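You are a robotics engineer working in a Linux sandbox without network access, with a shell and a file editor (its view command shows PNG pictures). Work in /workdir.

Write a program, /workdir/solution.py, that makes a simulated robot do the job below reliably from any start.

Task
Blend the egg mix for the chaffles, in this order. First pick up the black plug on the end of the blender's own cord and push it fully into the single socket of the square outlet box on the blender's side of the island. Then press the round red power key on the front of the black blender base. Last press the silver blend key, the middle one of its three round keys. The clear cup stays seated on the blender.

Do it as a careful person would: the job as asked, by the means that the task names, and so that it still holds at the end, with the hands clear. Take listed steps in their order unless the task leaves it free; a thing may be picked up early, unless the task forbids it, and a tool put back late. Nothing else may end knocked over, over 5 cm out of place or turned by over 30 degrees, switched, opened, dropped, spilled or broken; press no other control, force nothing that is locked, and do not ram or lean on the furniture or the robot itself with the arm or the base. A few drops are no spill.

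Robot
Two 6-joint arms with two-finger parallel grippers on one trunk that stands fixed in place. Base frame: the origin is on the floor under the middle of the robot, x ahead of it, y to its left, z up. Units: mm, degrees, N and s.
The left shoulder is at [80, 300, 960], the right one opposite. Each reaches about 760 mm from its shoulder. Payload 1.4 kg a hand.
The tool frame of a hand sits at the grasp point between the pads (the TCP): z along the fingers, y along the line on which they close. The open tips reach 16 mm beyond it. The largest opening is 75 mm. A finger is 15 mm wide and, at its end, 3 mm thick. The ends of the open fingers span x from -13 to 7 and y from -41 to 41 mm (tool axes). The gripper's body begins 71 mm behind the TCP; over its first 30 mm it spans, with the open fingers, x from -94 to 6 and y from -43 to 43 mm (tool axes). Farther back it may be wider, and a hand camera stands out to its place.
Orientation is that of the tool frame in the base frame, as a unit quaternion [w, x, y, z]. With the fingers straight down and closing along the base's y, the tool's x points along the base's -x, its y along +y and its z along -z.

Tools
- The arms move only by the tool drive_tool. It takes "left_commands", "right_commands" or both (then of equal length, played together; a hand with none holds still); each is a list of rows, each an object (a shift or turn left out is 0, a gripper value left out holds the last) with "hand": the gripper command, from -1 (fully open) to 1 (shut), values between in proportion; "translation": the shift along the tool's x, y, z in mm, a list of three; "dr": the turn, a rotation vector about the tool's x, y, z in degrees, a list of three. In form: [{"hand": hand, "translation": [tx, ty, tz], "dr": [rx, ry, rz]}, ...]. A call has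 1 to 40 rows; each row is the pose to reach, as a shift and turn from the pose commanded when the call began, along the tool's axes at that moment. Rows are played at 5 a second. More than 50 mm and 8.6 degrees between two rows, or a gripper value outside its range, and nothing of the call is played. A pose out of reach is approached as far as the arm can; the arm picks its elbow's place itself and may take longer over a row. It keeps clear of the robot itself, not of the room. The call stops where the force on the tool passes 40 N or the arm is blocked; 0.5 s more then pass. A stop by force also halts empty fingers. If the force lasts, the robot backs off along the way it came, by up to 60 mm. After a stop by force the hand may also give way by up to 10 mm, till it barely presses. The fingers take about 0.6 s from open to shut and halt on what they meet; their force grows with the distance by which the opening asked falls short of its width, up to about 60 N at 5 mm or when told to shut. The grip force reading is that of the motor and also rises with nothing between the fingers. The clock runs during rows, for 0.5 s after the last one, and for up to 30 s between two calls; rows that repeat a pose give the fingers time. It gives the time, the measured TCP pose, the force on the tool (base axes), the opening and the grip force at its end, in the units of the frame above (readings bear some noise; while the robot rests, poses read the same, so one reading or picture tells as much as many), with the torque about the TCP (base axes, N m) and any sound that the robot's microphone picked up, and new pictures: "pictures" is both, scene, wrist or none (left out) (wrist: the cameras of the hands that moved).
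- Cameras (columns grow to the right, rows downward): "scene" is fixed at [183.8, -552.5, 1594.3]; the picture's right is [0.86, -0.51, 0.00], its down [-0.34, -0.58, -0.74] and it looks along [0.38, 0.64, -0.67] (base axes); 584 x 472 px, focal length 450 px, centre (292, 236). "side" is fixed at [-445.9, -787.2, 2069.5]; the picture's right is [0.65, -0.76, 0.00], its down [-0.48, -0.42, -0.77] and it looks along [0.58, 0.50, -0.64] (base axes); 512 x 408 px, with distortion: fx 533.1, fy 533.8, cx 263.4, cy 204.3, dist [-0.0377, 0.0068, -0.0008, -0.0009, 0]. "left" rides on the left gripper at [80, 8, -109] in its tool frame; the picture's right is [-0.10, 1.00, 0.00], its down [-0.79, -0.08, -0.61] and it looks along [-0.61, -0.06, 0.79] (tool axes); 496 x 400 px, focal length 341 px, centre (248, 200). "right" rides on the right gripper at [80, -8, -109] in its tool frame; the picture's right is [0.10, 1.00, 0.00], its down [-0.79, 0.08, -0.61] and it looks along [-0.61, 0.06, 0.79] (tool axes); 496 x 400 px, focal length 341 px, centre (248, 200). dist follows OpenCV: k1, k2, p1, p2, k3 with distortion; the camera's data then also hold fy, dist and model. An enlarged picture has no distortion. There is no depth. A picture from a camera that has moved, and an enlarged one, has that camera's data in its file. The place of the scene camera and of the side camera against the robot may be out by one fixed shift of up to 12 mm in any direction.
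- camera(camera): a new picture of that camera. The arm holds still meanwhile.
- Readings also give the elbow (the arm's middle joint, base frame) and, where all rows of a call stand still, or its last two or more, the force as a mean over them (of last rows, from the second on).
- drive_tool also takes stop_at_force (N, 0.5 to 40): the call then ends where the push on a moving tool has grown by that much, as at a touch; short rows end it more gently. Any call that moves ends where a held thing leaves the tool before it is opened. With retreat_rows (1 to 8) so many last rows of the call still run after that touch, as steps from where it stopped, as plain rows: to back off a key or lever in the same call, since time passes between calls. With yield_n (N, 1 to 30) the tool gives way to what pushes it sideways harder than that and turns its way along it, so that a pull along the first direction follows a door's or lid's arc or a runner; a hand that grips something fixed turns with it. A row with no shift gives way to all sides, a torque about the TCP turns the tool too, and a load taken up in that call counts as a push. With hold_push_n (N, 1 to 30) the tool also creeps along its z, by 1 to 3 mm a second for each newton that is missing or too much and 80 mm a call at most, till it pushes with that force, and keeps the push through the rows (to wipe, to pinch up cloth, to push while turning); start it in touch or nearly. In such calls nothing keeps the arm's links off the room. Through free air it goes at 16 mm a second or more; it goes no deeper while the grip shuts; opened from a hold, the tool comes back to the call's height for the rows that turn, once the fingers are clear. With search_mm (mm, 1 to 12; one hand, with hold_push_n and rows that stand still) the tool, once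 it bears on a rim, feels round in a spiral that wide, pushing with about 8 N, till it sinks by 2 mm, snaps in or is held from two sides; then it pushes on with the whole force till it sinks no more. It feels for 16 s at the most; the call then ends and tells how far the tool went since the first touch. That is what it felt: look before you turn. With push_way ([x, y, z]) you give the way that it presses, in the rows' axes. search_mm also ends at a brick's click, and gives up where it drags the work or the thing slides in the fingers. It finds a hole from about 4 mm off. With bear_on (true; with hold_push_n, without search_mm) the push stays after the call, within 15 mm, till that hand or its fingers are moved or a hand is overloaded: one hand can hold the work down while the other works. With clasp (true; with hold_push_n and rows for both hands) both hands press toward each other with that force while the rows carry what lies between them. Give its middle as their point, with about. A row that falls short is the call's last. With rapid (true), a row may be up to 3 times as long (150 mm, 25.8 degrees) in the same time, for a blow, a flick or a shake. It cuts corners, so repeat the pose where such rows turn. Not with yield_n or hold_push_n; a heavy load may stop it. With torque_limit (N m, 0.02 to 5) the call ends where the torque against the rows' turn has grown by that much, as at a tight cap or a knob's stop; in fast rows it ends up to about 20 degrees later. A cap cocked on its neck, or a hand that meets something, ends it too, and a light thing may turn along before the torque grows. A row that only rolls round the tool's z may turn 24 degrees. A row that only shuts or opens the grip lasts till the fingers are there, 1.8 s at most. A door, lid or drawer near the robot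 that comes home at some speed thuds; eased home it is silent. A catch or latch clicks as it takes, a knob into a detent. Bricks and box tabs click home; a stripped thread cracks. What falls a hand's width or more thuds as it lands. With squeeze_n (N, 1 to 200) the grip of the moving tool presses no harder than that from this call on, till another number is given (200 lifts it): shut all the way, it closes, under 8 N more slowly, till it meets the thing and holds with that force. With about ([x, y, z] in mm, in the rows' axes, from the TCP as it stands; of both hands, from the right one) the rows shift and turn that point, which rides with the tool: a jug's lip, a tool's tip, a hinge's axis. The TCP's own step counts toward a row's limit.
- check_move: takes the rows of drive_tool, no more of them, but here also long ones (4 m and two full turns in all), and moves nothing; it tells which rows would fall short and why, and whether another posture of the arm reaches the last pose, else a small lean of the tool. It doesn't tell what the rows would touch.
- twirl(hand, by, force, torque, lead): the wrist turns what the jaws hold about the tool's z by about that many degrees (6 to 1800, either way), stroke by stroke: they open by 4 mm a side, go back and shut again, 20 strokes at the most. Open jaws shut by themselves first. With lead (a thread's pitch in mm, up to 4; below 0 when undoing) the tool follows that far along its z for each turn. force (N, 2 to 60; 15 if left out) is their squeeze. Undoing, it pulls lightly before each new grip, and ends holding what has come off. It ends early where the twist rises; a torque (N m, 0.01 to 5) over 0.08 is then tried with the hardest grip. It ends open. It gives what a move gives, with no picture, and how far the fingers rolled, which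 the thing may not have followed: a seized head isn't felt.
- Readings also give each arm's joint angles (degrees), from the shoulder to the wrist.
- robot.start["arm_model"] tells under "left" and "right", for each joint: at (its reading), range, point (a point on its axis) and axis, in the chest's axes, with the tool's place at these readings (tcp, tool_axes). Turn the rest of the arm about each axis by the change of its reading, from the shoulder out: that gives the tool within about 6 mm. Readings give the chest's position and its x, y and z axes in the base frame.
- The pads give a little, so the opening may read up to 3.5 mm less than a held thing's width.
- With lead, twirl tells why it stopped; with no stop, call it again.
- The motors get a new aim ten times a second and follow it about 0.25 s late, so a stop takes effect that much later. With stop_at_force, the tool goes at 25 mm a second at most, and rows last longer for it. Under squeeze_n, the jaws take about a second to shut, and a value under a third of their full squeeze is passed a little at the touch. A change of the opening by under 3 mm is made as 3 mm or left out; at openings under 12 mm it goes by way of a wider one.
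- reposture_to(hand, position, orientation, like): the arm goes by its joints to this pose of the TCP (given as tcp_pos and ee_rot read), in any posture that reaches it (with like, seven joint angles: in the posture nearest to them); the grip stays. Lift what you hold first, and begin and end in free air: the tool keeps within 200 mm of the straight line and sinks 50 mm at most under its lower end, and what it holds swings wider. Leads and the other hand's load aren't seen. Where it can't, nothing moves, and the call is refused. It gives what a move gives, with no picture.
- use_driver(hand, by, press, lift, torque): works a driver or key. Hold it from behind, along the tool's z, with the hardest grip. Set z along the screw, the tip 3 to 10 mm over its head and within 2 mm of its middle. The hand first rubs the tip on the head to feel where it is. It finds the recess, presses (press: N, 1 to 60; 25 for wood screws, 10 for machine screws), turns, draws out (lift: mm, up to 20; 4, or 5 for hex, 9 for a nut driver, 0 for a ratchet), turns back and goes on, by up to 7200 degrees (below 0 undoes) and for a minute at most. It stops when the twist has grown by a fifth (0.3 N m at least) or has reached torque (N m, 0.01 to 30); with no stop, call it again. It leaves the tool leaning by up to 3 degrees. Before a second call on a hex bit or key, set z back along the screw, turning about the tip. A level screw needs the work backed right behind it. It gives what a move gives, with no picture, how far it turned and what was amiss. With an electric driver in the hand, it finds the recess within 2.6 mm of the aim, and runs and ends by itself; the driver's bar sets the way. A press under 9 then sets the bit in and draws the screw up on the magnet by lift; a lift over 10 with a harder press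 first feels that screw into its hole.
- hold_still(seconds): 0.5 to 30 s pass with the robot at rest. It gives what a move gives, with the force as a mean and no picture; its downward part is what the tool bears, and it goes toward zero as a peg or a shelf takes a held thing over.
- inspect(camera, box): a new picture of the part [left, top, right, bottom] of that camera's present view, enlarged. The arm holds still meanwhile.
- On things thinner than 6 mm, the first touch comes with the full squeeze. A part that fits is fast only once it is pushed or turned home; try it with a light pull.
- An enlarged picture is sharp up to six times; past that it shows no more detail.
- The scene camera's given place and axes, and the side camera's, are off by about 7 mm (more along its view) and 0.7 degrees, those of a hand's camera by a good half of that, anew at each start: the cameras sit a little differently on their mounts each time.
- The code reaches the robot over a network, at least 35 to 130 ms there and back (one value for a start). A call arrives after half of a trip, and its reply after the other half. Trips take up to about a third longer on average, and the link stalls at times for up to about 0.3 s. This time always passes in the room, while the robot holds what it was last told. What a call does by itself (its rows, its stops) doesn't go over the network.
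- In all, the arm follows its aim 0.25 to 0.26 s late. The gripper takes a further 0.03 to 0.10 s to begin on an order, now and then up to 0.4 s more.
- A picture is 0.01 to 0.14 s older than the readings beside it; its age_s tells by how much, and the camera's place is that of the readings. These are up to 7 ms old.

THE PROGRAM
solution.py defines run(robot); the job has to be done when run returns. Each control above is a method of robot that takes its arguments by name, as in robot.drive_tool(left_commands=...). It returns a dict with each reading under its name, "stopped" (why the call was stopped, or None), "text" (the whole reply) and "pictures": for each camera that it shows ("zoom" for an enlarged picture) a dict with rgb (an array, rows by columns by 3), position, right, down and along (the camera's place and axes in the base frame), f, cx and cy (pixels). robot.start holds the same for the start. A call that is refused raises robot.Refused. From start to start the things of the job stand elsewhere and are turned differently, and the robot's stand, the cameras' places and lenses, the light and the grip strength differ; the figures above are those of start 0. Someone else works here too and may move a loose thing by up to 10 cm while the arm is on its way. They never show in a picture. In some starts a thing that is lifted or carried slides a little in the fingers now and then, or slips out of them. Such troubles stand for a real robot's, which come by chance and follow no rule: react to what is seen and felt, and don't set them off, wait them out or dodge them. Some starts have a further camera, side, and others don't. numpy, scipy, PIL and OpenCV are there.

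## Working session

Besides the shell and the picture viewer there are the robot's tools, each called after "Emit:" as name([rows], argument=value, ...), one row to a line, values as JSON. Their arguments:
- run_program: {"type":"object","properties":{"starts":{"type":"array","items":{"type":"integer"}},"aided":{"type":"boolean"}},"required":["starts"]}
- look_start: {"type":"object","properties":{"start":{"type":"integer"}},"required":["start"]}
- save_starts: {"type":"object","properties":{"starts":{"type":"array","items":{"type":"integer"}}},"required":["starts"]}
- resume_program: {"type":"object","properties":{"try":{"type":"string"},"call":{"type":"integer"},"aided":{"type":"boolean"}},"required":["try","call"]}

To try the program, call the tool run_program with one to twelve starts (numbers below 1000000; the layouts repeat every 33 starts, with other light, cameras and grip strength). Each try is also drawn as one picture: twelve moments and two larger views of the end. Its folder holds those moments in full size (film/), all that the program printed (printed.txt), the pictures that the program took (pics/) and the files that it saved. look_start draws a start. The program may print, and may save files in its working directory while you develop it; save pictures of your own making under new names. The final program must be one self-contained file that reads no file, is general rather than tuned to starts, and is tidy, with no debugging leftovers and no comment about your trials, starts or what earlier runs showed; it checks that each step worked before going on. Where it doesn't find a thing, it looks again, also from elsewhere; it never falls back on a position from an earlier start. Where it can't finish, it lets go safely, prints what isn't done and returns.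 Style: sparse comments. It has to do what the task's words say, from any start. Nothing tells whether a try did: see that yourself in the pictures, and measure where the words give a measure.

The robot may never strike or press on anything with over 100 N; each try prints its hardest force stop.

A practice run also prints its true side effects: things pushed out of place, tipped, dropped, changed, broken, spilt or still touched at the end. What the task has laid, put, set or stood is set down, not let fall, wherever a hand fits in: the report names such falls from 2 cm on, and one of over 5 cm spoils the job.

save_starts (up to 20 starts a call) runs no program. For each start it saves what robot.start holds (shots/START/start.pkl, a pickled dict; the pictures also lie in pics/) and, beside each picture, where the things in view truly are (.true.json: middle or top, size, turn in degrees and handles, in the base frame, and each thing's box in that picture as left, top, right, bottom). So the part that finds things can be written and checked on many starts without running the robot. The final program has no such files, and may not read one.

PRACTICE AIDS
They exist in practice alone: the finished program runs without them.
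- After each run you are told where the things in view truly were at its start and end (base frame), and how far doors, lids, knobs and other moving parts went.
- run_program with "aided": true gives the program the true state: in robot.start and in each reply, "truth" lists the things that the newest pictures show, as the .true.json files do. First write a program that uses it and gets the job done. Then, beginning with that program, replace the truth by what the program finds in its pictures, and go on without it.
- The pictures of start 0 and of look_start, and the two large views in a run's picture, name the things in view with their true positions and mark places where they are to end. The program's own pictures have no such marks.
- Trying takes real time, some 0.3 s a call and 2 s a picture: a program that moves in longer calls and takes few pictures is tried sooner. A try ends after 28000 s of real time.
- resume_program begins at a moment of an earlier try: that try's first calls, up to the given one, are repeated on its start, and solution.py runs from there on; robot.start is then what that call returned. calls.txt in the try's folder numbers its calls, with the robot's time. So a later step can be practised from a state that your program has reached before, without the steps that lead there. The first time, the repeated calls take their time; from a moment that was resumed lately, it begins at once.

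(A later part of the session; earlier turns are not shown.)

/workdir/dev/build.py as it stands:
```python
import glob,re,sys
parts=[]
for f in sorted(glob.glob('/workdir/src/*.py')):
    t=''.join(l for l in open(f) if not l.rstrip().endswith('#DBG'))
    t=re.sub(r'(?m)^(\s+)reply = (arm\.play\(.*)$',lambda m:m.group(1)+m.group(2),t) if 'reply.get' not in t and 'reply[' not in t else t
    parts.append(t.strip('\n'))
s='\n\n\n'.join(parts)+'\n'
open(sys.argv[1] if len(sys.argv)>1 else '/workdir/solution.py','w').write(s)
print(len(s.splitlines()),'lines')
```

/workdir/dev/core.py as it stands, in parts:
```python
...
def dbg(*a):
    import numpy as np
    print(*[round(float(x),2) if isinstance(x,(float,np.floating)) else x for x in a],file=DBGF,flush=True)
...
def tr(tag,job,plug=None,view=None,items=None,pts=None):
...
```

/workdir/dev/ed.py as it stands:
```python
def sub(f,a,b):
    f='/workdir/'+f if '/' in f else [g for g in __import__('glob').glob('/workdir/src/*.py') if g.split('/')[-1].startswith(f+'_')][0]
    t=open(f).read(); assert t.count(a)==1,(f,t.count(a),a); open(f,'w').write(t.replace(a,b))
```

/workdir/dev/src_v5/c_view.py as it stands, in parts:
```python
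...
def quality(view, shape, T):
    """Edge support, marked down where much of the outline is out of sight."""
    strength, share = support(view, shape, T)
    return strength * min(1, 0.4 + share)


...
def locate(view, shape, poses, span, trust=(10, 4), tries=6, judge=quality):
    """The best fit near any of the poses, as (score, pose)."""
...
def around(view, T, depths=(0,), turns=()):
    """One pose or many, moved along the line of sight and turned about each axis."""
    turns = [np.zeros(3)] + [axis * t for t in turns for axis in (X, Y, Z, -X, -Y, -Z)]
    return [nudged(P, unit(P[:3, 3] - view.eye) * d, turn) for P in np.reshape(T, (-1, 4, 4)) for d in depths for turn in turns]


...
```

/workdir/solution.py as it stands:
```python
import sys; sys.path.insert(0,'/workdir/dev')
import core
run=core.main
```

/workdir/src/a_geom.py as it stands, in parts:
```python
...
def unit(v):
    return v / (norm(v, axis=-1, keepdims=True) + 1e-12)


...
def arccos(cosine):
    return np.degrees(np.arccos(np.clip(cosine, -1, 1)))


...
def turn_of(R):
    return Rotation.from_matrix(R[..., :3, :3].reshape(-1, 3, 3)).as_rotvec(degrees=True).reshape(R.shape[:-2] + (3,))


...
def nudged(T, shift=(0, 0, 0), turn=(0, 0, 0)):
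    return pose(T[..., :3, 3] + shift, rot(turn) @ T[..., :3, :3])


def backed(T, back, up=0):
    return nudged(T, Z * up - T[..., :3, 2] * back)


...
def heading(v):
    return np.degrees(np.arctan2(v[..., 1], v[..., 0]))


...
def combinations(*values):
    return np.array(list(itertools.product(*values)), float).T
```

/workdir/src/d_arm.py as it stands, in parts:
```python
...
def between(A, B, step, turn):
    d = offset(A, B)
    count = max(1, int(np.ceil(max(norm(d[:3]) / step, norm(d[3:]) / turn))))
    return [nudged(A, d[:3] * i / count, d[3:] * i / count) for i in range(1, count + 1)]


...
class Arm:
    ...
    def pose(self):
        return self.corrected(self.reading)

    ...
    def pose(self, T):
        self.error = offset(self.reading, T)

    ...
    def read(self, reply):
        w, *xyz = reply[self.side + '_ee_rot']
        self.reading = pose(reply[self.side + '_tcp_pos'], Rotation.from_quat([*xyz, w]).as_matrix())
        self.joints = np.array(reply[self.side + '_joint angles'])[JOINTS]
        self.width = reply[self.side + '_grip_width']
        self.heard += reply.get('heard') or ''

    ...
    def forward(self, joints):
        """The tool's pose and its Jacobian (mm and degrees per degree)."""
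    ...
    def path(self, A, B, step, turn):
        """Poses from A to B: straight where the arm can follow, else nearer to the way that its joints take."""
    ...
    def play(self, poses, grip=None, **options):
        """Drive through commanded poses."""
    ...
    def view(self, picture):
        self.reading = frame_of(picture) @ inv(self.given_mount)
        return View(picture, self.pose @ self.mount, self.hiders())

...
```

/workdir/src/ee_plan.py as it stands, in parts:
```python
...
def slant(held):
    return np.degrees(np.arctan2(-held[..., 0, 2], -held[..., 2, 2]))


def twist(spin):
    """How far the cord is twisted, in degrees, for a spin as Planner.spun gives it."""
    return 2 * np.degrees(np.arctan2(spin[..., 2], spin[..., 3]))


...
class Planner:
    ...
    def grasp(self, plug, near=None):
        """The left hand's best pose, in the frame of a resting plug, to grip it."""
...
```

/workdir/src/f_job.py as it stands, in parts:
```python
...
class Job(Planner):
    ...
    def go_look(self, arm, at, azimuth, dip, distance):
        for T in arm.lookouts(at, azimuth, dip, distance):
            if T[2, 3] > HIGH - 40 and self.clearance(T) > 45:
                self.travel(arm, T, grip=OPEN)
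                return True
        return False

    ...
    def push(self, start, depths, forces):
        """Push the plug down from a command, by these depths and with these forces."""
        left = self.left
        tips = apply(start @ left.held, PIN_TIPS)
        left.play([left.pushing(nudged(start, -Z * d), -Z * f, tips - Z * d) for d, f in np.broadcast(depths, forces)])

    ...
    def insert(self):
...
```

```bash
cd /workdir; cat src/f_job.py
```

```text
# ----------------------------------------------------------------- the job

HIGH = WORKTOP + 165


class Job(Planner):
    def __init__(self, robot):
        super().__init__(Arm(robot, 'left'), Arm(robot, 'right'))
        self.robot = robot  #DBG
        self.panel = self.last_seen = self.errors = None
        self.misses = collections.Counter()

    def other(self, arm):
        return self.right if arm is self.left else self.left

    # Getting about

    def travel(self, arm, goal, **options):
        """Go to a pose by a way above the things on the worktop."""
        ways = [goal]
        if norm((goal - arm.pose)[:2, 3]) > 40:
            ways[:0] = [arm.raised(T, HIGH) for T in (arm.pose, goal) if T[2, 3] < HIGH - 20]
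        arm.move(*ways, step=45, turn=8, **options)

    def go_look(self, arm, at, azimuth, dip, distance):
        for T in arm.lookouts(at, azimuth, dip, distance):
            if T[2, 3] > HIGH - 40 and self.clearance(T) > 45:
                self.travel(arm, T, grip=OPEN)
                return True
        return False

    def park(self, arm):
        side = np.sign(arm.points[0, 1])
        self.travel(arm, pose([380, side * 290, HIGH + 20], pointing(0, 35)))

    # Finding

    def survey(self):
        for arm in (self.left, self.right):
            x, y, _ = arm.pose[:3, 3]
            arm.move(pose([min(x - 20, 350), y, HIGH], pointing(0, 25)), step=45, grip=OPEN)
            arm.calibrated = arm.calibrated or arm.calibrate(arm.look())
        for y, azimuth in ((310, 0), (420, 15), (200, -15), (310, -25)):
            if self.socket is None and self.go_look(self.left, np.array([600, y, WORKTOP + PLATE_HEIGHT]), azimuth, 38, 340):
                self.socket = find_socket(self.left)
        if self.socket is None:
            raise Failed('the socket was not found')
        self.find_blender()
        self.errors = self.left.error, self.right.error
        tr('survey', self)  #DBG

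    def find_blender(self):
        lookouts = [([650, y, WORKTOP + KEY_HEIGHT], azimuth) for y, azimuth in ((-110, 32), (-30, 45), (-200, 15), (-110, 50))]
        if self.panel is not None:
            lookouts.insert(0, (self.panel[:3, 3], heading(-self.panel[:3, 2]) - 10))
        for at, azimuth in lookouts:
            panel = find_panel(self.right) if self.go_look(self.right, np.array(at), azimuth, 18, 330) else None
            if panel is not None:
                self.panel = panel
                self.blender = pose([*panel[:2, 3], WORKTOP], rot(Z * heading(panel[:3, 0]))) @ pose(Y * BASE_BEHIND_KEYS)
                return
        raise Failed('the keys of the blender were not found')

    def search(self, at, ways):
        """Look for the plug near a place with both hands' cameras; gives (score, its pose for the left hand, its cord)."""
        ahead = heading(self.blender[:3, 0])
        arms = [arm for arm, (turn, dip) in zip((self.left, self.right), ways) if self.go_look(arm, at, ahead + turn, dip, 340)]
        guesses = [guess for arm in arms for guess in plug_guesses(arm.zoom(at, 235), at, self.blender)]
        best = 0.0, None, None
        for score, guess in distinct(guesses, 35, 3):
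            if score > 0.5 and best[0] < 1.2:
                views = [arm.zoom(apply(guess, PLUG.middle) + Z * 22, 175) for arm in arms]
                matches, plugs = match_plug(views, guess)
                cord, evidence = trace_cord(views, plugs)
                total = np.mean(matches) + evidence[:12].mean() - 0.15 * (len(views) < 2)
                for v, T, m in zip(views, plugs, matches): tr(f'guess {score:.2f} {m:.2f} {total:.2f} x{cord[4, 0]:.0f}', self, T, v if total > 0.9 else None, pts=apply(T, cord))  #DBG
                if total > best[0]:
                    turn = HALF_TURN if cord[4, 0] < 0 else np.eye(4)
                    sure = np.argmax(np.cumsum(evidence - 0.27)) + 1
                    clearest = 0 if matches[0] > 0.62 else np.argmax(matches)
                    best = total, plugs[clearest] @ turn, apply(turn, cord[:sure])
        return best

    def find_plug(self):
        """Search the worktop beside the blender from one pair of lookouts after another."""
        beside, behind, before = apply(self.blender, [(-165, -10, 25), (-190, 140, 25), (-150, -120, 25)])
        usual, other, steep = ((15, 38), (92, 32)), ((-20, 30), (70, 42)), ((50, 38), (100, 40))
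        searches = [(beside, usual), (beside, other), (behind, usual), (before, other), (beside, steep)]
        if self.last_seen is not None:
            searches.insert(0, (np.r_[self.last_seen[:2], beside[2]], usual))
        best = 0.0, None, None
        for at, ways in searches:
            best = better(best, self.search(at, ways))
            if best[0] > 1.08:
                break
        self.park(self.right)
        if best[0] < 0.95:
            raise Failed('the plug was not found')
        _, plug, self.cord = best
        # A cord that comes back round the plug shows which way it is twisted.
        wrap = np.unwrap([0, *heading(self.cord[4:])], period=360)[-1]
        self.spin = self.spun(plug, Rotation.from_rotvec(-Z * np.clip(wrap, -140, 140), degrees=True).as_quat())
        return plug

    def fit_plug(self, arm, plug, span, trust, judge):
        """Fit the plug near a pose in a new picture; the other hand's fingers help if they hold it."""
        view = arm.zoom(apply(plug, PLUG.middle), 100 + span)
        other = self.other(arm)
        if other.held is None:
            holder, hand = arm, arm.pose
            found = follow(view, PLUG, plug, span, trust, judge=judge)
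        else:
            holder = other
            fingers = [apply(inv(other.held), piece) for piece in finger_shape(other.width).pieces[::2]]
            hand = follow(view, Shape(PLUG.pieces + fingers, step=1.0), plug, span, trust)[1] @ inv(other.held)
            view.hiders.append((finger_shape(other.width, 1.5), hand))
            found = follow(view, PLUG, hand @ other.held, 4, trust)
        if found[0] < 0.8 and holder.held is not None:
            found = better(found, locate(view, PLUG, hand @ swings(holder.held), 8, trust))
        elif found[0] < 0.75:
            spins = found[1] @ pose(R=rot(np.outer(range(-80, 81, 20), Z)))
            found = better(found, locate(view, PLUG, around(view, spins, (-10, 0, 10)), 8, trust, judge=judge), 0.1)
        if found[0] > 0.8 and holder is other:
            other.held = inv(hand) @ found[1]
        tr(f'see {arm.side} {quality(view, PLUG, found[1]):.2f} {likeness(view, PLUG, found[1]):.2f} off {offset(plug, found[1])}', self, found[1], view)  #DBG
        return found

    def see_plug(self, arm, plug, span, resting):
        """Find the plug near where it is expected; gives (score, pose)."""
        judge, good, least = (likeness, 0.66, 0.42) if resting else (quality, 0.75, 0.62)
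        score, seen = self.fit_plug(arm, plug, span, (8, 5), judge)
        if score < good:
            score, seen = better((score, seen), self.fit_plug(arm, plug, 2.2 * span, (12, 10), judge), 0.05)
        if score < least:
            raise Missed('the plug went out of sight')
        self.last_seen, self.spin = seen[:3, 3], self.spun(seen, self.spin)
        self.cord = (self.cord - NECK) @ plug[:3, :3].T @ seen[:3, :3] + NECK
        return score, seen

    # Holding the plug

    def close_in(self, arm, plug, grasp):
        """Bring the open fingers round the plug, looking again at each stage, and grip it."""
        resting = self.other(arm).held is None
        stages = (25, 38, 1, 1), (10, 14, 1, 1), (6, 0, 0.6, 1), (5, 0, 0.4, 1), (5, 0, 0.3, 1.3), (5, 0, 0.3, 1.8)
        for span, back, gain, leeway in stages:
            score, seen = self.see_plug(arm, plug, span, resting)
            # A camera tells the distance least well, so that is averaged over the looks.
            before, now = apply(np.array([plug, seen]) @ grasp, PAD)
            sight = unit(now - (arm.pose @ arm.mount)[:3, 3])
            plug = nudged(seen, sight * (sight @ (before - now)) * (1 - gain))
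            if back and resting:
                lift = pose(Z * np.clip(WORKTOP - apply(plug, PLUG.corners)[:, 2].min(), -12, 12) * (score > 0.55))
                plug, arm.pose = lift @ plug, lift @ arm.pose
                grasp = self.grasp(plug, arm.pose)
            if back:
                facing = arm.facing(plug @ grasp)
            goal = placed(facing, PAD, apply(plug @ grasp, PAD))
            if not back and (gap(goal, plug @ grasp)[1] > 28 or gap(goal, arm.pose)[0] > 28):
                raise Missed('the plug gives way before the fingers')
            if not resting and (arm.spare(goal) < -3 or self.clearance(goal, 48) < 18 or gap(goal, arm.pose)[1] > 28):
                dbg('   reach', arm.spare(goal), self.clearance(goal, 48), gap(goal, arm.pose))  #DBG
                self.agree(arm, plug)
                raise Missed('the plug is held out of reach')
            if resting and not self.seatable(inv(grasp), self.spin):
                leeway += 0.6
            miss = apply(inv(arm.pose) @ goal, PAD) - PAD
            dbg('   miss', miss, gap(goal, plug @ grasp)[1])  #DBG
            if (abs(miss) < leeway * np.array([2.5, 3.5, 2.5])).all():
                break
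            arm.settle(backed(goal, back), 1.5 + back / 5, step=15, grip=opening(gape(grasp)))
        else:
            raise Missed('the plug gives way before the fingers')
        arm.grip(SHUT)
        tr(f'shut {arm.width}', self)  #DBG
        if abs(arm.width + 0.8 - girth(grasp)) > (5 if girth(grasp) < 15 else 2.2):
            raise Missed('the fingers did not close squarely on the plug')
        held = inv(goal) @ plug
        across = held[:3, np.argmax(abs(held[1, :2]))] if girth(grasp) > 15 else Y
        square = rot(np.degrees(np.cross(across, Y * np.sign(across[1]))))
        arm.held = placed(square @ held[:3, :3], apply(grasp, PAD), PAD)

    def agree(self, arm, seen):
        """Correct the right hand's pose so that the hand that sees the plug and the one that holds it place it alike."""
        holder = self.other(arm)
        apart = (holder.pose @ holder.held - seen)[:3, 3]
        self.right.pose = nudged(self.right.pose, apart if arm is self.right else -apart)

    def check_grip(self, arm):
        if arm.width < min(12, girth(inv(arm.held)) - 6):
            arm.held = None
            raise Missed('the plug slipped out of the fingers')

    def check_hold(self, arm):
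        """See how the plug sits in the fingers now, unless the camera has it end on."""
        self.check_grip(arm)
        for span, trust in ((7, (5, 8)), (20, (10, 15))) if arm.sight(inv(arm.held)) > 0.45 else ():
            score, plug = self.fit_plug(arm, arm.pose @ arm.held, span, trust, quality)
            slide = apply(inv(arm.pose) @ plug @ inv(arm.held), PAD) - PAD
            if score > 0.68 and abs(slide[1]) < 7 and norm(slide) < 22:
                arm.held = inv(arm.pose) @ plug
                dbg('   held', apply(inv(arm.held), PAD), slant(arm.held), arm.held[1, :3], 'twist', twist(self.spun(plug, self.spin)))  #DBG
                break
        plug = arm.pose @ arm.held
        self.last_seen, self.spin = plug[:3, 3], self.spun(plug, self.spin)

    def let_go(self, arm, back=75):
        arm.grip(opening(np.clip(arm.width + 24, 44, 75)))
        arm.held = None
        arm.move(arm.behind(arm.pose, back, 50), step=15)

    def put_down(self, arm):
        goal = self.laying(arm)
        self.travel(arm, nudged(goal, Z * 40))
        arm.settle(goal, 3, step=10)
        self.let_go(arm)
        self.park(arm)

    def pick(self):
        left = self.left
        left.error, self.right.error = self.errors
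        plug = self.find_plug()
        grasp = self.grasp(plug)
        self.travel(left, first_look(plug, plug @ grasp))
        self.close_in(left, plug, grasp)
        left.settle(left.raised(left.pose, left.pose[2, 3] + 65), 8, step=15)
        self.check_hold(left)

    def offer(self, choice):
        """Hold the plug out to the right hand; gives the grasp for that hand."""
        left = self.left
        # A plug that hangs by its cord swings as the hand turns, so each new plan keeps closer to the last.
        for inertia in (0, 0.6, 1.5, 3):
            plans = self.giving(self.spin, inertia) or self.giving(-self.spin, inertia)
            if not plans:
                break
            plug, pins, spin = plans[0 if inertia else choice % len(plans)]
            dbg('  give L', desc(plug @ inv(left.held)), 'R', desc(plug @ pins), 'cord', plug[:3, 2], 'hook', plug[:3, 0], 'pad', apply(pins, PAD)[2], len(plans))  #DBG
            goal, self.spin = plug @ inv(left.held), spin
            left.move(left.raised(left.pose, HIGH - 20), goal, step=25)
            left.settle(goal, 5)
            self.check_hold(left)
            if gap(plug, left.pose @ left.held)[1] < 15:
                return pins
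        self.put_down(left)
        raise Missed('the plug cannot be handed over')

    def give(self):
        """Have the right hand take the plug by its pins, so that the left one can take a better hold."""
        left, right = self.left, self.right
        pins = self.offer(self.misses[self.give])
        plug = left.pose @ left.held
        self.travel(right, right.behind(plug @ pins @ STAND_OFF, 70), grip=OPEN)
        right.move(plug @ pins @ STAND_OFF)
        self.close_in(right, plug, pins)
        self.agree(right, right.pose @ right.held)
        self.let_go(left, 120)
        self.check_hold(right)

    def take(self):
        """Take the plug back from the right hand."""
        left, right = self.left, self.right
        meetings, pins = self.meeting_poses(), inv(right.held)
        plans = self.taking(*meetings, pins, self.spin) or self.taking(*meetings, pins, -self.spin)
        if not plans:
            self.put_down(right)
            raise Missed('the plug cannot be taken back')
        _, plug, grasp = plans[self.misses[self.take] // 2 % len(plans)]
        dbg('  take L', desc(plug @ grasp), 'R', desc(plug @ inv(right.held)), 'cord', plug[:3, 2], 'hook', plug[:3, 0], apply(inv(self.blender), plug[:3, 3]).round(), girth(grasp))  #DBG
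        right.settle(plug @ pins, 5, step=25)
        self.check_hold(right)
        plug = right.pose @ right.held
        left.move(left.behind(plug @ grasp @ STAND_OFF, 50), plug @ grasp @ STAND_OFF, grip=OPEN)
        self.close_in(left, plug, grasp)
        self.let_go(right, 120)
        self.park(right)
        self.check_hold(left)

    # Plugging in

    def view_socket(self, arm, plug, span):
        """A picture of the plug at the socket, its camera's pose corrected by the socket; None if that isn't seen."""
        view = arm.zoom((self.socket[:3, 3] + plug[:3, 3]) / 2, 75 + 2 * span + plug[2, 3] - self.socket[2, 3])
        if arm is self.right:
            view.hiders += self.left.hiders(2.5)
        view.hiders.append((PLUG, plug))
        score, seen = follow(view, SOCKET, self.socket, span, (6, 2), 0.65)
        view.hiders.pop()
        tr(f'sock {arm.side} {score:.2f} {offset(self.socket, seen)}', self, None, view, [(SOCKET, seen)]) if span > 6 or score < 0.5 else 0  #DBG
        shift, turn = gap(arm.reading, self.socket @ inv(seen) @ arm.pose)
        if shift > 25 or turn > 9: dbg('   far', arm.side, shift, turn)  #DBG
        if score < (0.35 if gap(seen, self.socket)[0] < 7 else 0.48) or shift > 45 or turn > 13:
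            return None
        view.shift(self.socket @ inv(seen))
        return view

    def see_over_socket(self, arms, span):
        """Find the held plug against the socket; gives the views that show both."""
        left = self.left
        self.check_grip(left)
        views, plugs = [], []
        for arm in arms:
            view = self.view_socket(arm, left.pose @ left.held, 6 if views else span)
            if view is not None:
                arm.pose = view.frame @ inv(arm.mount)
                view.hiders = arm.hiders() + (left.hiders(2.5) if arm is not left else [])
                score, plug = follow(view, PLUG, left.pose @ left.held, 5 if arm is left else span, (3, 4), 0.65)
                if score <= 0.55: tr(f'both lost {score:.2f}', self, plug, view, [(PLUG, plug), (SOCKET, self.socket)])  #DBG
                if score > 0.55:
                    if arm is not left:
                        left.pose = nudged(left.pose, apply(plug, WAIST) - apply(left.pose @ left.held, WAIST))
                    left.held = inv(left.pose) @ plug
                    views.append(view)
                    plugs.append(plug)
        if len(views) > 1:
            left.held = inv(left.pose) @ fit(views, PLUG, plugs[1], (4, 4), [(0.2, 0.3)] * 2, plugs, (0.7, 0.4, 0.2))[0]
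        for v in views: tr(f'both {quality(v, PLUG, left.pose @ left.held):.2f}', self, left.pose @ left.held, v, [(PLUG, left.pose @ left.held), (SOCKET, self.socket)])  #DBG
        self.last_seen = (left.pose @ left.held)[:3, 3]
        return views

    def creep(self, goal, gain):
        """Move the plug toward a goal with every joint coming from one side, so that friction acts alike each time."""
        arm = self.left
        plug = arm.pose @ arm.held
        change = offset(plug, goal) * gain
        aim = nudged(plug, change[:3], change[3:]) @ inv(plug) @ arm.command
        joints = arm.solve(aim)[0] + np.outer((1, 1, 0.75, 0.5, 0.25, 0.1, 0, 0), [2, -2.5, -2.5, 3, 3, 3])
        arm.play(list(arm.forward(joints)[0]))

    def carry(self):
        """Bring the plug over the socket; gives the hands whose cameras see it.

        It goes high, which draws the cord onto the worktop, and past the socket, which draws a loop out of it.
        """
        left = self.left
        seated = self.seat @ inv(left.held)
        halfway, past = nudged(seated, apply(self.blender, [(120, -50, 0), (-55, -15, 0)]) - self.blender[:3, 3])
        left.move(left.raised(left.pose, WORKTOP + 215), left.raised(halfway, WORKTOP + 225),
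                  left.raised(past, WORKTOP + 250), left.raised(self.hovering(), WORKTOP + 138), step=30)
        left.settle(self.hovering(), 6, step=10)
        return [self.right, left] if self.watch_socket(heading(seated[:3, 2]) + 105) else [left]

    def hovering(self):
        """The left hand's pose for a first look at the socket; it stands back where no other camera can help."""
        over = nudged(self.seat, Z * 38) @ inv(self.left.held)
        azimuth = heading(over[:3, 2])
        return nudged(over, level(azimuth) * -30) if azimuth > 0 else over

    def watch_socket(self, azimuth):
        """Set the right hand's camera to show the socket from a side; gives whether it does."""
        arm = self.right
        arm.error = self.errors[1]
        for turn in (0, -15) if azimuth < 90 else ():
            if self.go_look(arm, self.socket[:3, 3] + Z * 20, azimuth + turn, 22, 370):
                view = arm.zoom(self.socket[:3, 3], 190)
                score, seen = locate(view, SOCKET, around(view, panned(view, self.socket), (-12, 0, 12)), 20, (6, 2))
                tr(f'sock right {score:.2f} {offset(self.socket, seen)}', self, None, view, [(SOCKET, seen)])  #DBG
                if score > 0.48:
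                    arm.pose = self.socket @ inv(seen) @ arm.pose
                    return True
        return False

    def line_up(self, arms, seat):
        """Bring the pins just over the slots; gives the views that show them there."""
        left = self.left
        for step, gain in enumerate((1, 1, 1, 0.8, 0.7, 0.6, 0.6, 0.6, 0.6, 0.6)):
            views = self.see_over_socket(arms, 6 if step else 16)
            if not views:
                left.settle(self.hovering(), 4, step=10)
                views = self.see_over_socket(arms, 32)
            if not views:
                break
            plug, goal = left.pose @ left.held, nudged(seat, Z * (23 if step else 32))
            miss, leeway = apply(plug, PIN_TIPS) - apply(goal, PIN_TIPS), max(1, step / 5)
            if step and norm(miss[:2]) < 1.1 * leeway and abs(miss[2]) < 3.5 and gap(plug, goal)[1] < 2 * leeway:
                return views
            self.creep(goal, gain)
            if (left.pose @ left.held - goal)[2, 3] > 6:
                self.creep(goal, gain)
        left.settle(nudged(left.pose, Z * 30), 8, step=10)
        left.error = self.errors[0]
        self.check_hold(left)
        raise Missed('the plug cannot be lined up with the socket')

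    def push(self, start, depths, forces):
        """Push the plug down from a command, by these depths and with these forces."""
        left = self.left
        tips = apply(start @ left.held, PIN_TIPS)
        left.play([left.pushing(nudged(start, -Z * d), -Z * f, tips - Z * d) for d, f in np.broadcast(depths, forces)])

    def enter(self, arms):
        """Slip the pins into the slots under a light push; gives the command for the plug's full depth."""
        left, sight = self.left, X
        for along in (0, 0, 2, -2, 4, -4, 6, -6):
            # What a camera tells least well is the distance along its line of sight.
            sight = level(heading(self.line_up(arms, nudged(self.seat, sight * along))[-1].frame[:3, 2]))
            start, height = left.command, (left.pose @ left.held - self.seat)[2, 3]
            self.push(start, [1, 3, 5, 6.5, 8, 9, 10, 11.5, 13, 14, 15, 14, 14], [0, 0, 0, 0, 0, 1, 2, 3, 5, 6, 7, 2, 2])
            tr('entered', self, left.pose @ left.held)  #DBG
            if (left.pose @ left.held - self.seat)[2, 3] < 14:
                return nudged(start, -Z * (height - 2))
            left.play(between(left.command, nudged(start, Z * 8), 10, 3))
        raise Missed('the pins did not find the slots')

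    def standing_out(self, arms):
        """How far the plug, with its pins in the slots, stands out of the socket; nan if it isn't seen well."""
        best = 0.62, np.nan
        for view in filter(None, (self.view_socket(arm, nudged(self.seat, Z * 3), 8) for arm in arms)):
            view.hiders.append((SOCKET, self.socket))
            for up in (0, 3, 6, 10):
                plug = fit([view], PLUG, nudged(self.seat, Z * up), (0.4, 0.4, 3, 1, 1, 1), blur=(1, 0.6, 0.3))[0]
                best = max(best, (quality(view, PLUG, plug), (plug - self.seat)[2, 3]))
            tr(f'both out {best[0]:.2f} {best[1]:.1f}', self, plug, view, [(PLUG, plug), (SOCKET, self.socket)])  #DBG
            if best[0] > 0.7:
                break
        return best[1]

    def insert(self):
        left = self.left
        arms = self.carry()
        home = self.enter(arms)
        left.heard = ''
        for force, rows in ((29, 7), (33, 3), (37, 3), (40, 3)):
            rise = np.r_[np.linspace(4, 13, 5), np.linspace(15, force, rows)]
            self.push(home, 0, np.r_[rise, force, np.linspace(force, 1, 10), 1])
            # Let go between pushes, so that a plug held askew can right itself in the slots.
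            left.grip(opening(left.width + 12))
            out = self.standing_out(arms)
            dbg('pushed', force, left.heard, out)  #DBG
            if (out < 0.7 and force > 29) or ('snap' in left.heard and not out > 2.5):
                return self.let_go(left)
            left.settle(nudged(self.seat, Z * np.nan_to_num(out, nan=5)) @ inv(left.held), 1.5)
            left.grip(SHUT)
            self.check_grip(left)
        left.settle(nudged(left.pose, Z * 45), 8, step=8)
        self.check_hold(left)
        raise Missed('the plug did not go home')

    def plug_in(self):
        left, right = self.left, self.right
        doubtful = False
        for _ in range(24):
            if right.held is not None:
                step = self.take
            elif left.held is None:
                step = self.pick
            else:
                step = self.give if doubtful or not self.seatable(left.held, self.spin) else self.insert
            try:
                step()
                if step == self.insert:
                    return self.park(left)
                doubtful = False
            except Missed as why:
                dbg('MISSED', why)  #DBG
                self.misses[step] += 1
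                # A hold that has failed twice at the socket is changed.
                doubtful = doubtful or (step == self.insert and self.misses[step] % 2 == 0)
                self.clear_hands()
                if self.misses[step] == 7:
                    raise Failed(f'the plug is not in the socket: {why}')
        raise Failed('the plug is not in the socket')

    def clear_hands(self):
        """Draw the empty hands back."""
        for arm in (self.right, self.left):
            plug_near = self.last_seen is not None and norm(arm.pose[:3, 3] - self.last_seen) < 110
            if arm.held is None and (plug_near or arm.pose[2, 3] < HIGH - 20):
                self.let_go(arm, 100)
        if self.right.held is None:
            self.park(self.right)

    def give_up(self):
        self.clear_hands()
        for arm in (self.right, self.left):
            if arm.held is not None:
                self.put_down(arm)

    # The keys

    def see_panel(self):
        """Correct the right hand's pose by the keys, and read the display; None if they aren't there."""
        arm = self.right
        for span in (12, 30):
            view = arm.zoom(apply(self.panel, Y * 12), 120 + span)
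            score, seen = follow(view, PANEL, self.panel, span, (8, 3))
            tr(f'panel {score:.2f} {offset(self.panel, seen)} {apply(inv(seen) @ arm.pose, FINGERTIP)}', self, None, view if score < 0.7 else None, [(PANEL, seen)])  #DBG
            if score > 0.7:
                arm.pose = self.panel @ inv(seen) @ arm.pose
                return read_display(view, seen)

    def touching(self, key):
        """The right hand's pose with its tips on a key."""
        turn, tilt = combinations((0, -10, 10, -20, -30), (66, 60, 72, 54))
        hands = placed(pointing(heading(-self.panel[:3, 2]) + turn, tilt), FINGERTIP, apply(self.panel, KEYS[key]))
        spare = self.right.spare(backed(hands, -20), backed(hands, 60))
        return hands[np.argmax(np.minimum(spare, 10) - 0.2 * abs(turn) - 0.2 * abs(tilt - 66))]

    def display(self):
        """Come to rest before the keys and read the display."""
        for _ in range(3):
            rest = backed(self.touching('power'), 75)
            if gap(self.right.pose, rest)[0] > 12:
                self.right.move(rest, grip=SHUT)
            lit = self.see_panel()
            if lit is not None:
                return lit
            self.find_blender()
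        raise Failed('the keys went out of sight')

    def tap(self, key, force):
        arm, touch = self.right, self.touching(key)
        arm.move(backed(touch, 30), grip=SHUT)
        for _ in range(4):
            if self.see_panel() is None:
                return
            if norm(apply(inv(backed(touch, 10)) @ arm.pose, FINGERTIP) - FINGERTIP) < 2.5:
                break
            arm.settle(backed(touch, 10))
        start, way = arm.command, touch[:3, 2]
        bottom = backed(start, (arm.pose - touch)[:3, 3] @ way - 2)
        forces = np.r_[1:force, [force] * 4, force - 2:0:-2]
        push = [arm.pushing(bottom, way * f, apply(touch, FINGERTIP)) for f in forces]
        arm.heard = ''  #DBG
        # A sudden push or release makes the soft arm bounce on the key, which then switches twice.
        arm.play(between(start, bottom, 4, 5) + push + between(bottom, start, 4, 5) + [backed(start, 15), backed(start, 50)])
        tr(f'press {force} {arm.heard}', self)  #DBG

    def press(self, key, wanted):
        """Tap a key, gently at first, till the display shows that it took."""
        self.display()
        for force in (9, 9, 10, 11, 13, 15):
            self.tap(key, force)
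            if self.display() == wanted:
                return
        raise Failed(f'the blender did not answer its {key} key')


def run(robot):
    job = Job(robot)
    try:
        job.survey()
        job.plug_in()
        job.find_blender()
        job.press('power', READY)
        job.press('blend', RUNNING)
        job.park(job.right)
    except (Failed, robot.Refused) as why:
        print('Not done:', why)
        dbg('FAILED', why)  #DBG
        job.give_up()
```

```bash
cd /workdir; cp -r src dev/src_v6; python dev/build.py /tmp/sol.py; awk 'length>120 {print FILENAME":"FNR": "length": "$0}' /tmp/sol.py | cut -c1-220
cat > dev/unused.py <<'E'
import ast,sys,collections,builtins
src=open(sys.argv[1]).read(); t=ast.parse(src)
loads=collections.Counter()
for n in ast.walk(t):
    if isinstance(n,ast.Name) and isinstance(n.ctx,ast.Load): loads[n.id]+=1
    if isinstance(n,ast.Attribute) and isinstance(n.ctx,ast.Load): loads[n.attr]+=1
defs=set()
for n in ast.walk(t):
    if isinstance(n,(ast.FunctionDef,ast.ClassDef)):
        defs.add(n.name)
        if not loads[n.name] and not n.name.startswith('__'): print('unused def',n.name)
    if isinstance(n,ast.Attribute) and isinstance(n.ctx,ast.Store) and not loads[n.attr]: print('unused attr',n.attr,n.lineno)
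    if isinstance(n,ast.FunctionDef):
        L={m.id for m in ast.walk(n) if isinstance(m,ast.Name) and isinstance(m.ctx,ast.Load)}
        S={m.id for m in ast.walk(n) if isinstance(m,ast.Name) and isinstance(m.ctx,ast.Store)}|{a.arg for a in n.args.args}
        for v in S-L-{'_','self'}: print('unused var',n.name,v)
    if isinstance(n,ast.Name) and isinstance(n.ctx,ast.Store): defs.add(n.id)
    if isinstance(n,ast.arg): defs.add(n.arg)
    if isinstance(n,ast.alias): defs.add((n.asname or n.name)); 
    if isinstance(n,ast.alias) and not loads[n.asname or n.name]: print('unused import',n.name)
    if isinstance(n,ast.ExceptHandler) and n.name: defs.add(n.name)
for n in t.body:
    if isinstance(n,ast.Assign):
        for m in ast.walk(n):
            if isinstance(m,ast.Name) and isinstance(m.ctx,ast.Store) and not loads[m.id]: print('unused const',m.id)
for n in ast.walk(t):
    if isinstance(n,ast.Name) and isinstance(n.ctx,ast.Load) and n.id not in defs and not hasattr(builtins,n.id): print('undefined',n.id,n.lineno)
E
python dev/unused.py /tmp/sol.py; cat dev/ed.py; grep -n "#" /tmp/sol.py | cut -c1-170
```

```text
1710 lines
/tmp/sol.py:449: 128:     return [nudged(P, unit(P[:3, 3] - view.eye) * d, turn) for P in np.reshape(T, (-1, 4, 4)) for d in depths for turn in turns]
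/tmp/sol.py:719: 123:         rise, pitch, yaw = combinations(np.linspace(0, max(0, height - T[2, 3]), 9), (0, 8, 16, 24), (0, -15, 15, -30, 30))
/tmp/sol.py:749: 123:         return np.where(lack[:, None, None] > 0, self.forward(joints + np.outer(lack, [0, -0.5, 1, -0.5, 0, 0]))[0], poses)
/tmp/sol.py:832: 128:         seen = max((fit([view], SOCKET, seen @ pose(R=rot(Z * t)), (3, 2), blur=(0.7, 0.4, 0.2))[0] for t in range(0, 360, 90)),
/tmp/sol.py:1066: 133:             spots.append((self.cord[1], unit(closing - np.outer(closing @ (way := unit(self.cord[2] - self.cord[0])), way)), 9, -12))
/tmp/sol.py:1085: 122:         hand_overs = 0.03 * abs(slant(held) - 30) + 0.3 * np.clip(twist(self.spin) - heading(hands[:, :3, 2]) - 55, 0, 20)
/tmp/sol.py:1225: 125:             if self.socket is None and self.go_look(self.left, np.array([600, y, WORKTOP + PLATE_HEIGHT]), azimuth, 38, 340):
/tmp/sol.py:1233: 128:         lookouts = [([650, y, WORKTOP + KEY_HEIGHT], azimuth) for y, azimuth in ((-110, 32), (-30, 45), (-200, 15), (-110, 50))]
/tmp/sol.py:1240: 122:                 self.blender = pose([*panel[:2, 3], WORKTOP], rot(Z * heading(panel[:3, 0]))) @ pose(Y * BASE_BEHIND_KEYS)
/tmp/sol.py:1245: 123:         """Look for the plug near a place with both hands' cameras; gives (score, its pose for the left hand, its cord)."""
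/tmp/sol.py:1247: 128:         arms = [arm for arm, (turn, dip) in zip((self.left, self.right), ways) if self.go_look(arm, at, ahead + turn, dip, 340)]
/tmp/sol.py:1359: 121:         """Correct the right hand's pose so that the hand that sees the plug and the one that holds it place it alike."""
/tmp/sol.py:1565: 121:             self.push(start, [1, 3, 5, 6.5, 8, 9, 10, 11.5, 13, 14, 15, 14, 14], [0, 0, 0, 0, 0, 1, 2, 3, 5, 6, 7, 2, 2])
/tmp/sol.py:1687: 125:         arm.play(between(start, bottom, 4, 5) + push + between(bottom, start, 4, 5) + [backed(start, 15), backed(start, 50)])
unused var find_socket score
unused def run
def sub(f,a,b):
    f='/workdir/'+f if '/' in f else [g for g in __import__('glob').glob('/workdir/src/*.py') if g.split('/')[-1].startswith(f+'_')][0]
    t=open(f).read(); assert t.count(a)==1,(f,t.count(a),a); open(f,'w').write(t.replace(a,b))
16:# ---------------------------------------------------------------- geometry
95:# ------------------------------------------------------------------ shapes
217:# ---------------------------------------------------------------- pictures
237:        # The level of noise and texture that an edge has to stand out from.
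504:# ------------------------------------------------------------------ things
572:OUTLET = Shape([loft((-45, 56, 56, 8), (8, 56, 56, 8))])      # the socket's box, with room to spare
574:PLATE_HEIGHT, KEY_HEIGHT = 45, 103        # above the worktop
577:DARK, READY, RUNNING = range(3)       # what the display shows
579:PIN_TIPS, WAIST, NECK = -19 * Z, 19 * Z, 44 * Z       # in the plug's frame
584:# -------------------------------------------------------------------- arms
587:STIFFNESS = np.array([80, 80, 80, 10, 10, 10.0])     # N m per radian
589:LEAST_BEND = 27       # of the elbow, which is straight at 14 degrees
621:        self.error = np.zeros(6)    # the shift and turn from the reading to the true pose
622:        self.held = None            # the plug's pose in this hand
686:        centre = hand + roll * ((knuckle - hand) @ roll)      # where the last two axes cross
763:            # After a stop, or short of a pose out of reach, the next rows count from where the arm has got to.
772:        # The links trail their motors: after a brisk move the hand comes to rest later than its readings do.
824:# ----------------------------------------------------------------- finding
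953:# ---------------------------------------------------------------- planning
955:BEST_SLANT, SLANTS = 58, (44, 72)     # between fingers and pins, for a hold from which the plug can be seated
957:STAND_OFF = pose([35, 0, -62])        # back along the camera's line of sight
1017:        self.cord = np.zeros((0, 3))            # points of the cord in the frame of the resting plug
1084:        # A hold that is not fit for the socket costs one hand-over, or two if the cord is much twisted.
1129:            # The cord should leave away from the right hand, and bend down or toward the blender.
1183:# ----------------------------------------------------------------- the job
1197:    # Getting about
1217:    # Finding
1279:        # A cord that comes back round the plug shows which way it is twisted.
1318:    # Holding the plug
1326:            # A camera tells the distance least well, so that is averaged over the looks.
1406:        # A plug that hangs by its cord swings as the hand turns, so each new plan keeps closer to the last.
1451:    # Plugging in
1562:            # What a camera tells least well is the distance along its line of sight.
1591:            # Let go between pushes, so that a plug held askew can right itself in the slots.
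1620:                # A hold that has failed twice at the socket is changed.
1642:    # The keys
1686:        # A sudden push or release makes the soft arm bounce on the key, which then switches twice.
```

```bash
cd /workdir/dev; cat > /tmp/e1.py <<'E'
import sys; sys.path.insert(0,'/workdir/dev')
from ed import sub
sub('c',"""    return [nudged(P, unit(P[:3, 3] - view.eye) * d, turn) for P in np.reshape(T, (-1, 4, 4)) for d in depths for turn in turns]""",
"""    return [nudged(P, unit(P[:3, 3] - view.eye) * depth, turn)
            for P in np.reshape(T, (-1, 4, 4)) for depth in depths for turn in turns]""")
sub('d',"""        rise, pitch, yaw = combinations(np.linspace(0, max(0, height - T[2, 3]), 9), (0, 8, 16, 24), (0, -15, 15, -30, 30))""",
"""        rises = np.linspace(0, max(0, height - T[2, 3]), 9)
        rise, pitch, yaw = combinations(rises, (0, 8, 16, 24), (0, -15, 15, -30, 30))""")
sub('d',"""        return np.where(lack[:, None, None] > 0, self.forward(joints + np.outer(lack, [0, -0.5, 1, -0.5, 0, 0]))[0], poses)""",
"""        drawn_in = self.forward(joints + np.outer(lack, [0, -0.5, 1, -0.5, 0, 0]))[0]
        return np.where(lack[:, None, None] > 0, drawn_in, poses)""")
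sub('e',"""        score, seen = locate(view, SOCKET, around(view, turns, (-25, -12, 0, 12, 25)), 16, tries=8)
        seen = max((fit([view], SOCKET, seen @ pose(R=rot(Z * t)), (3, 2), blur=(0.7, 0.4, 0.2))[0] for t in range(0, 360, 90)),
                   key=lambda T: quality(view, SOCKET, T))
        dbg('socket', score, quality(view, SOCKET, seen), seen[:3, 3], turn_of(seen))  #DBG""",
"""        seen = locate(view, SOCKET, around(view, turns, (-25, -12, 0, 12, 25)), 16, tries=8)[1]
        quarters = seen @ pose(R=rot(np.outer(range(0, 360, 90), Z)))
        fits = [fit([view], SOCKET, T, (3, 2), blur=(0.7, 0.4, 0.2))[0] for T in quarters]
        seen = max(fits, key=lambda T: quality(view, SOCKET, T))
        dbg('socket', quality(view, SOCKET, seen), seen[:3, 3], turn_of(seen))  #DBG""")
sub('ee',"""            spots.append((self.cord[1], unit(closing - np.outer(closing @ (way := unit(self.cord[2] - self.cord[0])), way)), 9, -12))""",
"""            way = unit(self.cord[2] - self.cord[0])
            spots.append((self.cord[1], unit(closing - np.outer(closing @ way, way)), 9, -12))""")
sub('ee',"""        hand_overs = 0.03 * abs(slant(held) - 30) + 0.3 * np.clip(twist(self.spin) - heading(hands[:, :3, 2]) - 55, 0, 20)""",
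"""        wound = twist(self.spin) - heading(hands[:, :3, 2])
        hand_overs = 0.03 * abs(slant(held) - 30) + 0.3 * np.clip(wound - 55, 0, 20)""")
sub('ee',"""            skew = np.degrees(np.arccos(np.minimum((faces * closing).sum(1), 1)))""","""            skew = arccos((faces * closing).sum(1))""")
sub('ee',"""            apart = np.degrees(np.arccos(np.clip(pins[:3, 2] @ grasp[:3, 2], -1, 1)))""","""            apart = arccos(pins[:3, 2] @ grasp[:3, 2])""")
sub('f',"""            if self.socket is None and self.go_look(self.left, np.array([600, y, WORKTOP + PLATE_HEIGHT]), azimuth, 38, 340):""",
"""            at = np.array([600, y, WORKTOP + PLATE_HEIGHT])
            if self.socket is None and self.go_look(self.left, at, azimuth, 38, 340):""")
sub('f',"""        lookouts = [([650, y, WORKTOP + KEY_HEIGHT], azimuth) for y, azimuth in ((-110, 32), (-30, 45), (-200, 15), (-110, 50))]""",
"""        lookouts = [([650, y, WORKTOP + KEY_HEIGHT], azimuth)
                    for y, azimuth in ((-110, 32), (-30, 45), (-200, 15), (-110, 50))]""")
sub('f',"""                self.panel = panel
                self.blender = pose([*panel[:2, 3], WORKTOP], rot(Z * heading(panel[:3, 0]))) @ pose(Y * BASE_BEHIND_KEYS)""",
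"""                front = pose([*panel[:2, 3], WORKTOP], rot(Z * heading(panel[:3, 0])))
                self.panel, self.blender = panel, front @ pose(Y * BASE_BEHIND_KEYS)""")
sub('f','''        """Look for the plug near a place with both hands' cameras; gives (score, its pose for the left hand, its cord)."""''',
'''        """Look for the plug near a place with both hands' cameras; gives (score, its pose, its cord)."""''')
sub('f',"""        arms = [arm for arm, (turn, dip) in zip((self.left, self.right), ways) if self.go_look(arm, at, ahead + turn, dip, 340)]""",
"""        arms = [arm for arm, (turn, dip) in zip((self.left, self.right), ways)
                if self.go_look(arm, at, ahead + turn, dip, 340)]""")
sub('f','''        """Correct the right hand's pose so that the hand that sees the plug and the one that holds it place it alike."""''',
'''        """Correct the right hand's pose so that the seeing hand and the holding one place the plug alike."""''')
sub('f',"""            self.push(start, [1, 3, 5, 6.5, 8, 9, 10, 11.5, 13, 14, 15, 14, 14], [0, 0, 0, 0, 0, 1, 2, 3, 5, 6, 7, 2, 2])""",
"""            self.push(start, depths=[1, 3, 5, 6.5, 8, 9, 10, 11.5, 13, 14, 15, 14, 14],
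                      forces=[0, 0, 0, 0, 0, 1, 2, 3, 5, 6, 7, 2, 2])""")
sub('f',"""        arm.play(between(start, bottom, 4, 5) + push + between(bottom, start, 4, 5) + [backed(start, 15), backed(start, 50)])""",
"""        away = between(bottom, start, 4, 5) + [backed(start, 15), backed(start, 50)]
        arm.play(between(start, bottom, 4, 5) + push + away)""")
E
python /tmp/e1.py; cd ..; python dev/build.py; python dev/unused.py solution.py; awk 'length>120' solution.py | wc -l; python -c "import solution"; grep -c "DBG\|dbg\|tr(" solution.py; grep -n "tr(" solution.py | head
python - <<'E'
used=set(list(range(0,40))+[46,47,48,50,51,53,61,63,79,81,85,86,87,90,91,92,93,95,96,98,100,102,103,104,107,112,114,116,117,119,122,126,127,129,145,147,149,150,160,166,167,170,171,173,174,176,178,180,181,182,183,192,193,195,211,213,215,216,246,249])
import os,re,collections
runs=collections.Counter()
for d in os.listdir('/workdir/runs'):
    m=re.match(r'(\d+)_start(\d+)',d)
    if m and int(m.group(1))>=30: runs[int(m.group(2))%33]+=1
print([(k,runs[k]) for k in range(33)])
E
```

```text
1721 lines
unused def run
0
0
[(0, 2), (1, 2), (2, 2), (3, 2), (4, 1), (5, 3), (6, 2), (7, 1), (8, 2), (9, 1), (10, 1), (11, 2), (12, 0), (13, 6), (14, 1), (15, 17), (16, 2), (17, 5), (18, 6), (19, 1), (20, 2), (21, 1), (22, 0), (23, 1), (24, 2), (25, 1), (26, 1), (27, 3), (28, 6), (29, 1), (30, 3), (31, 0), (32, 1)]
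```

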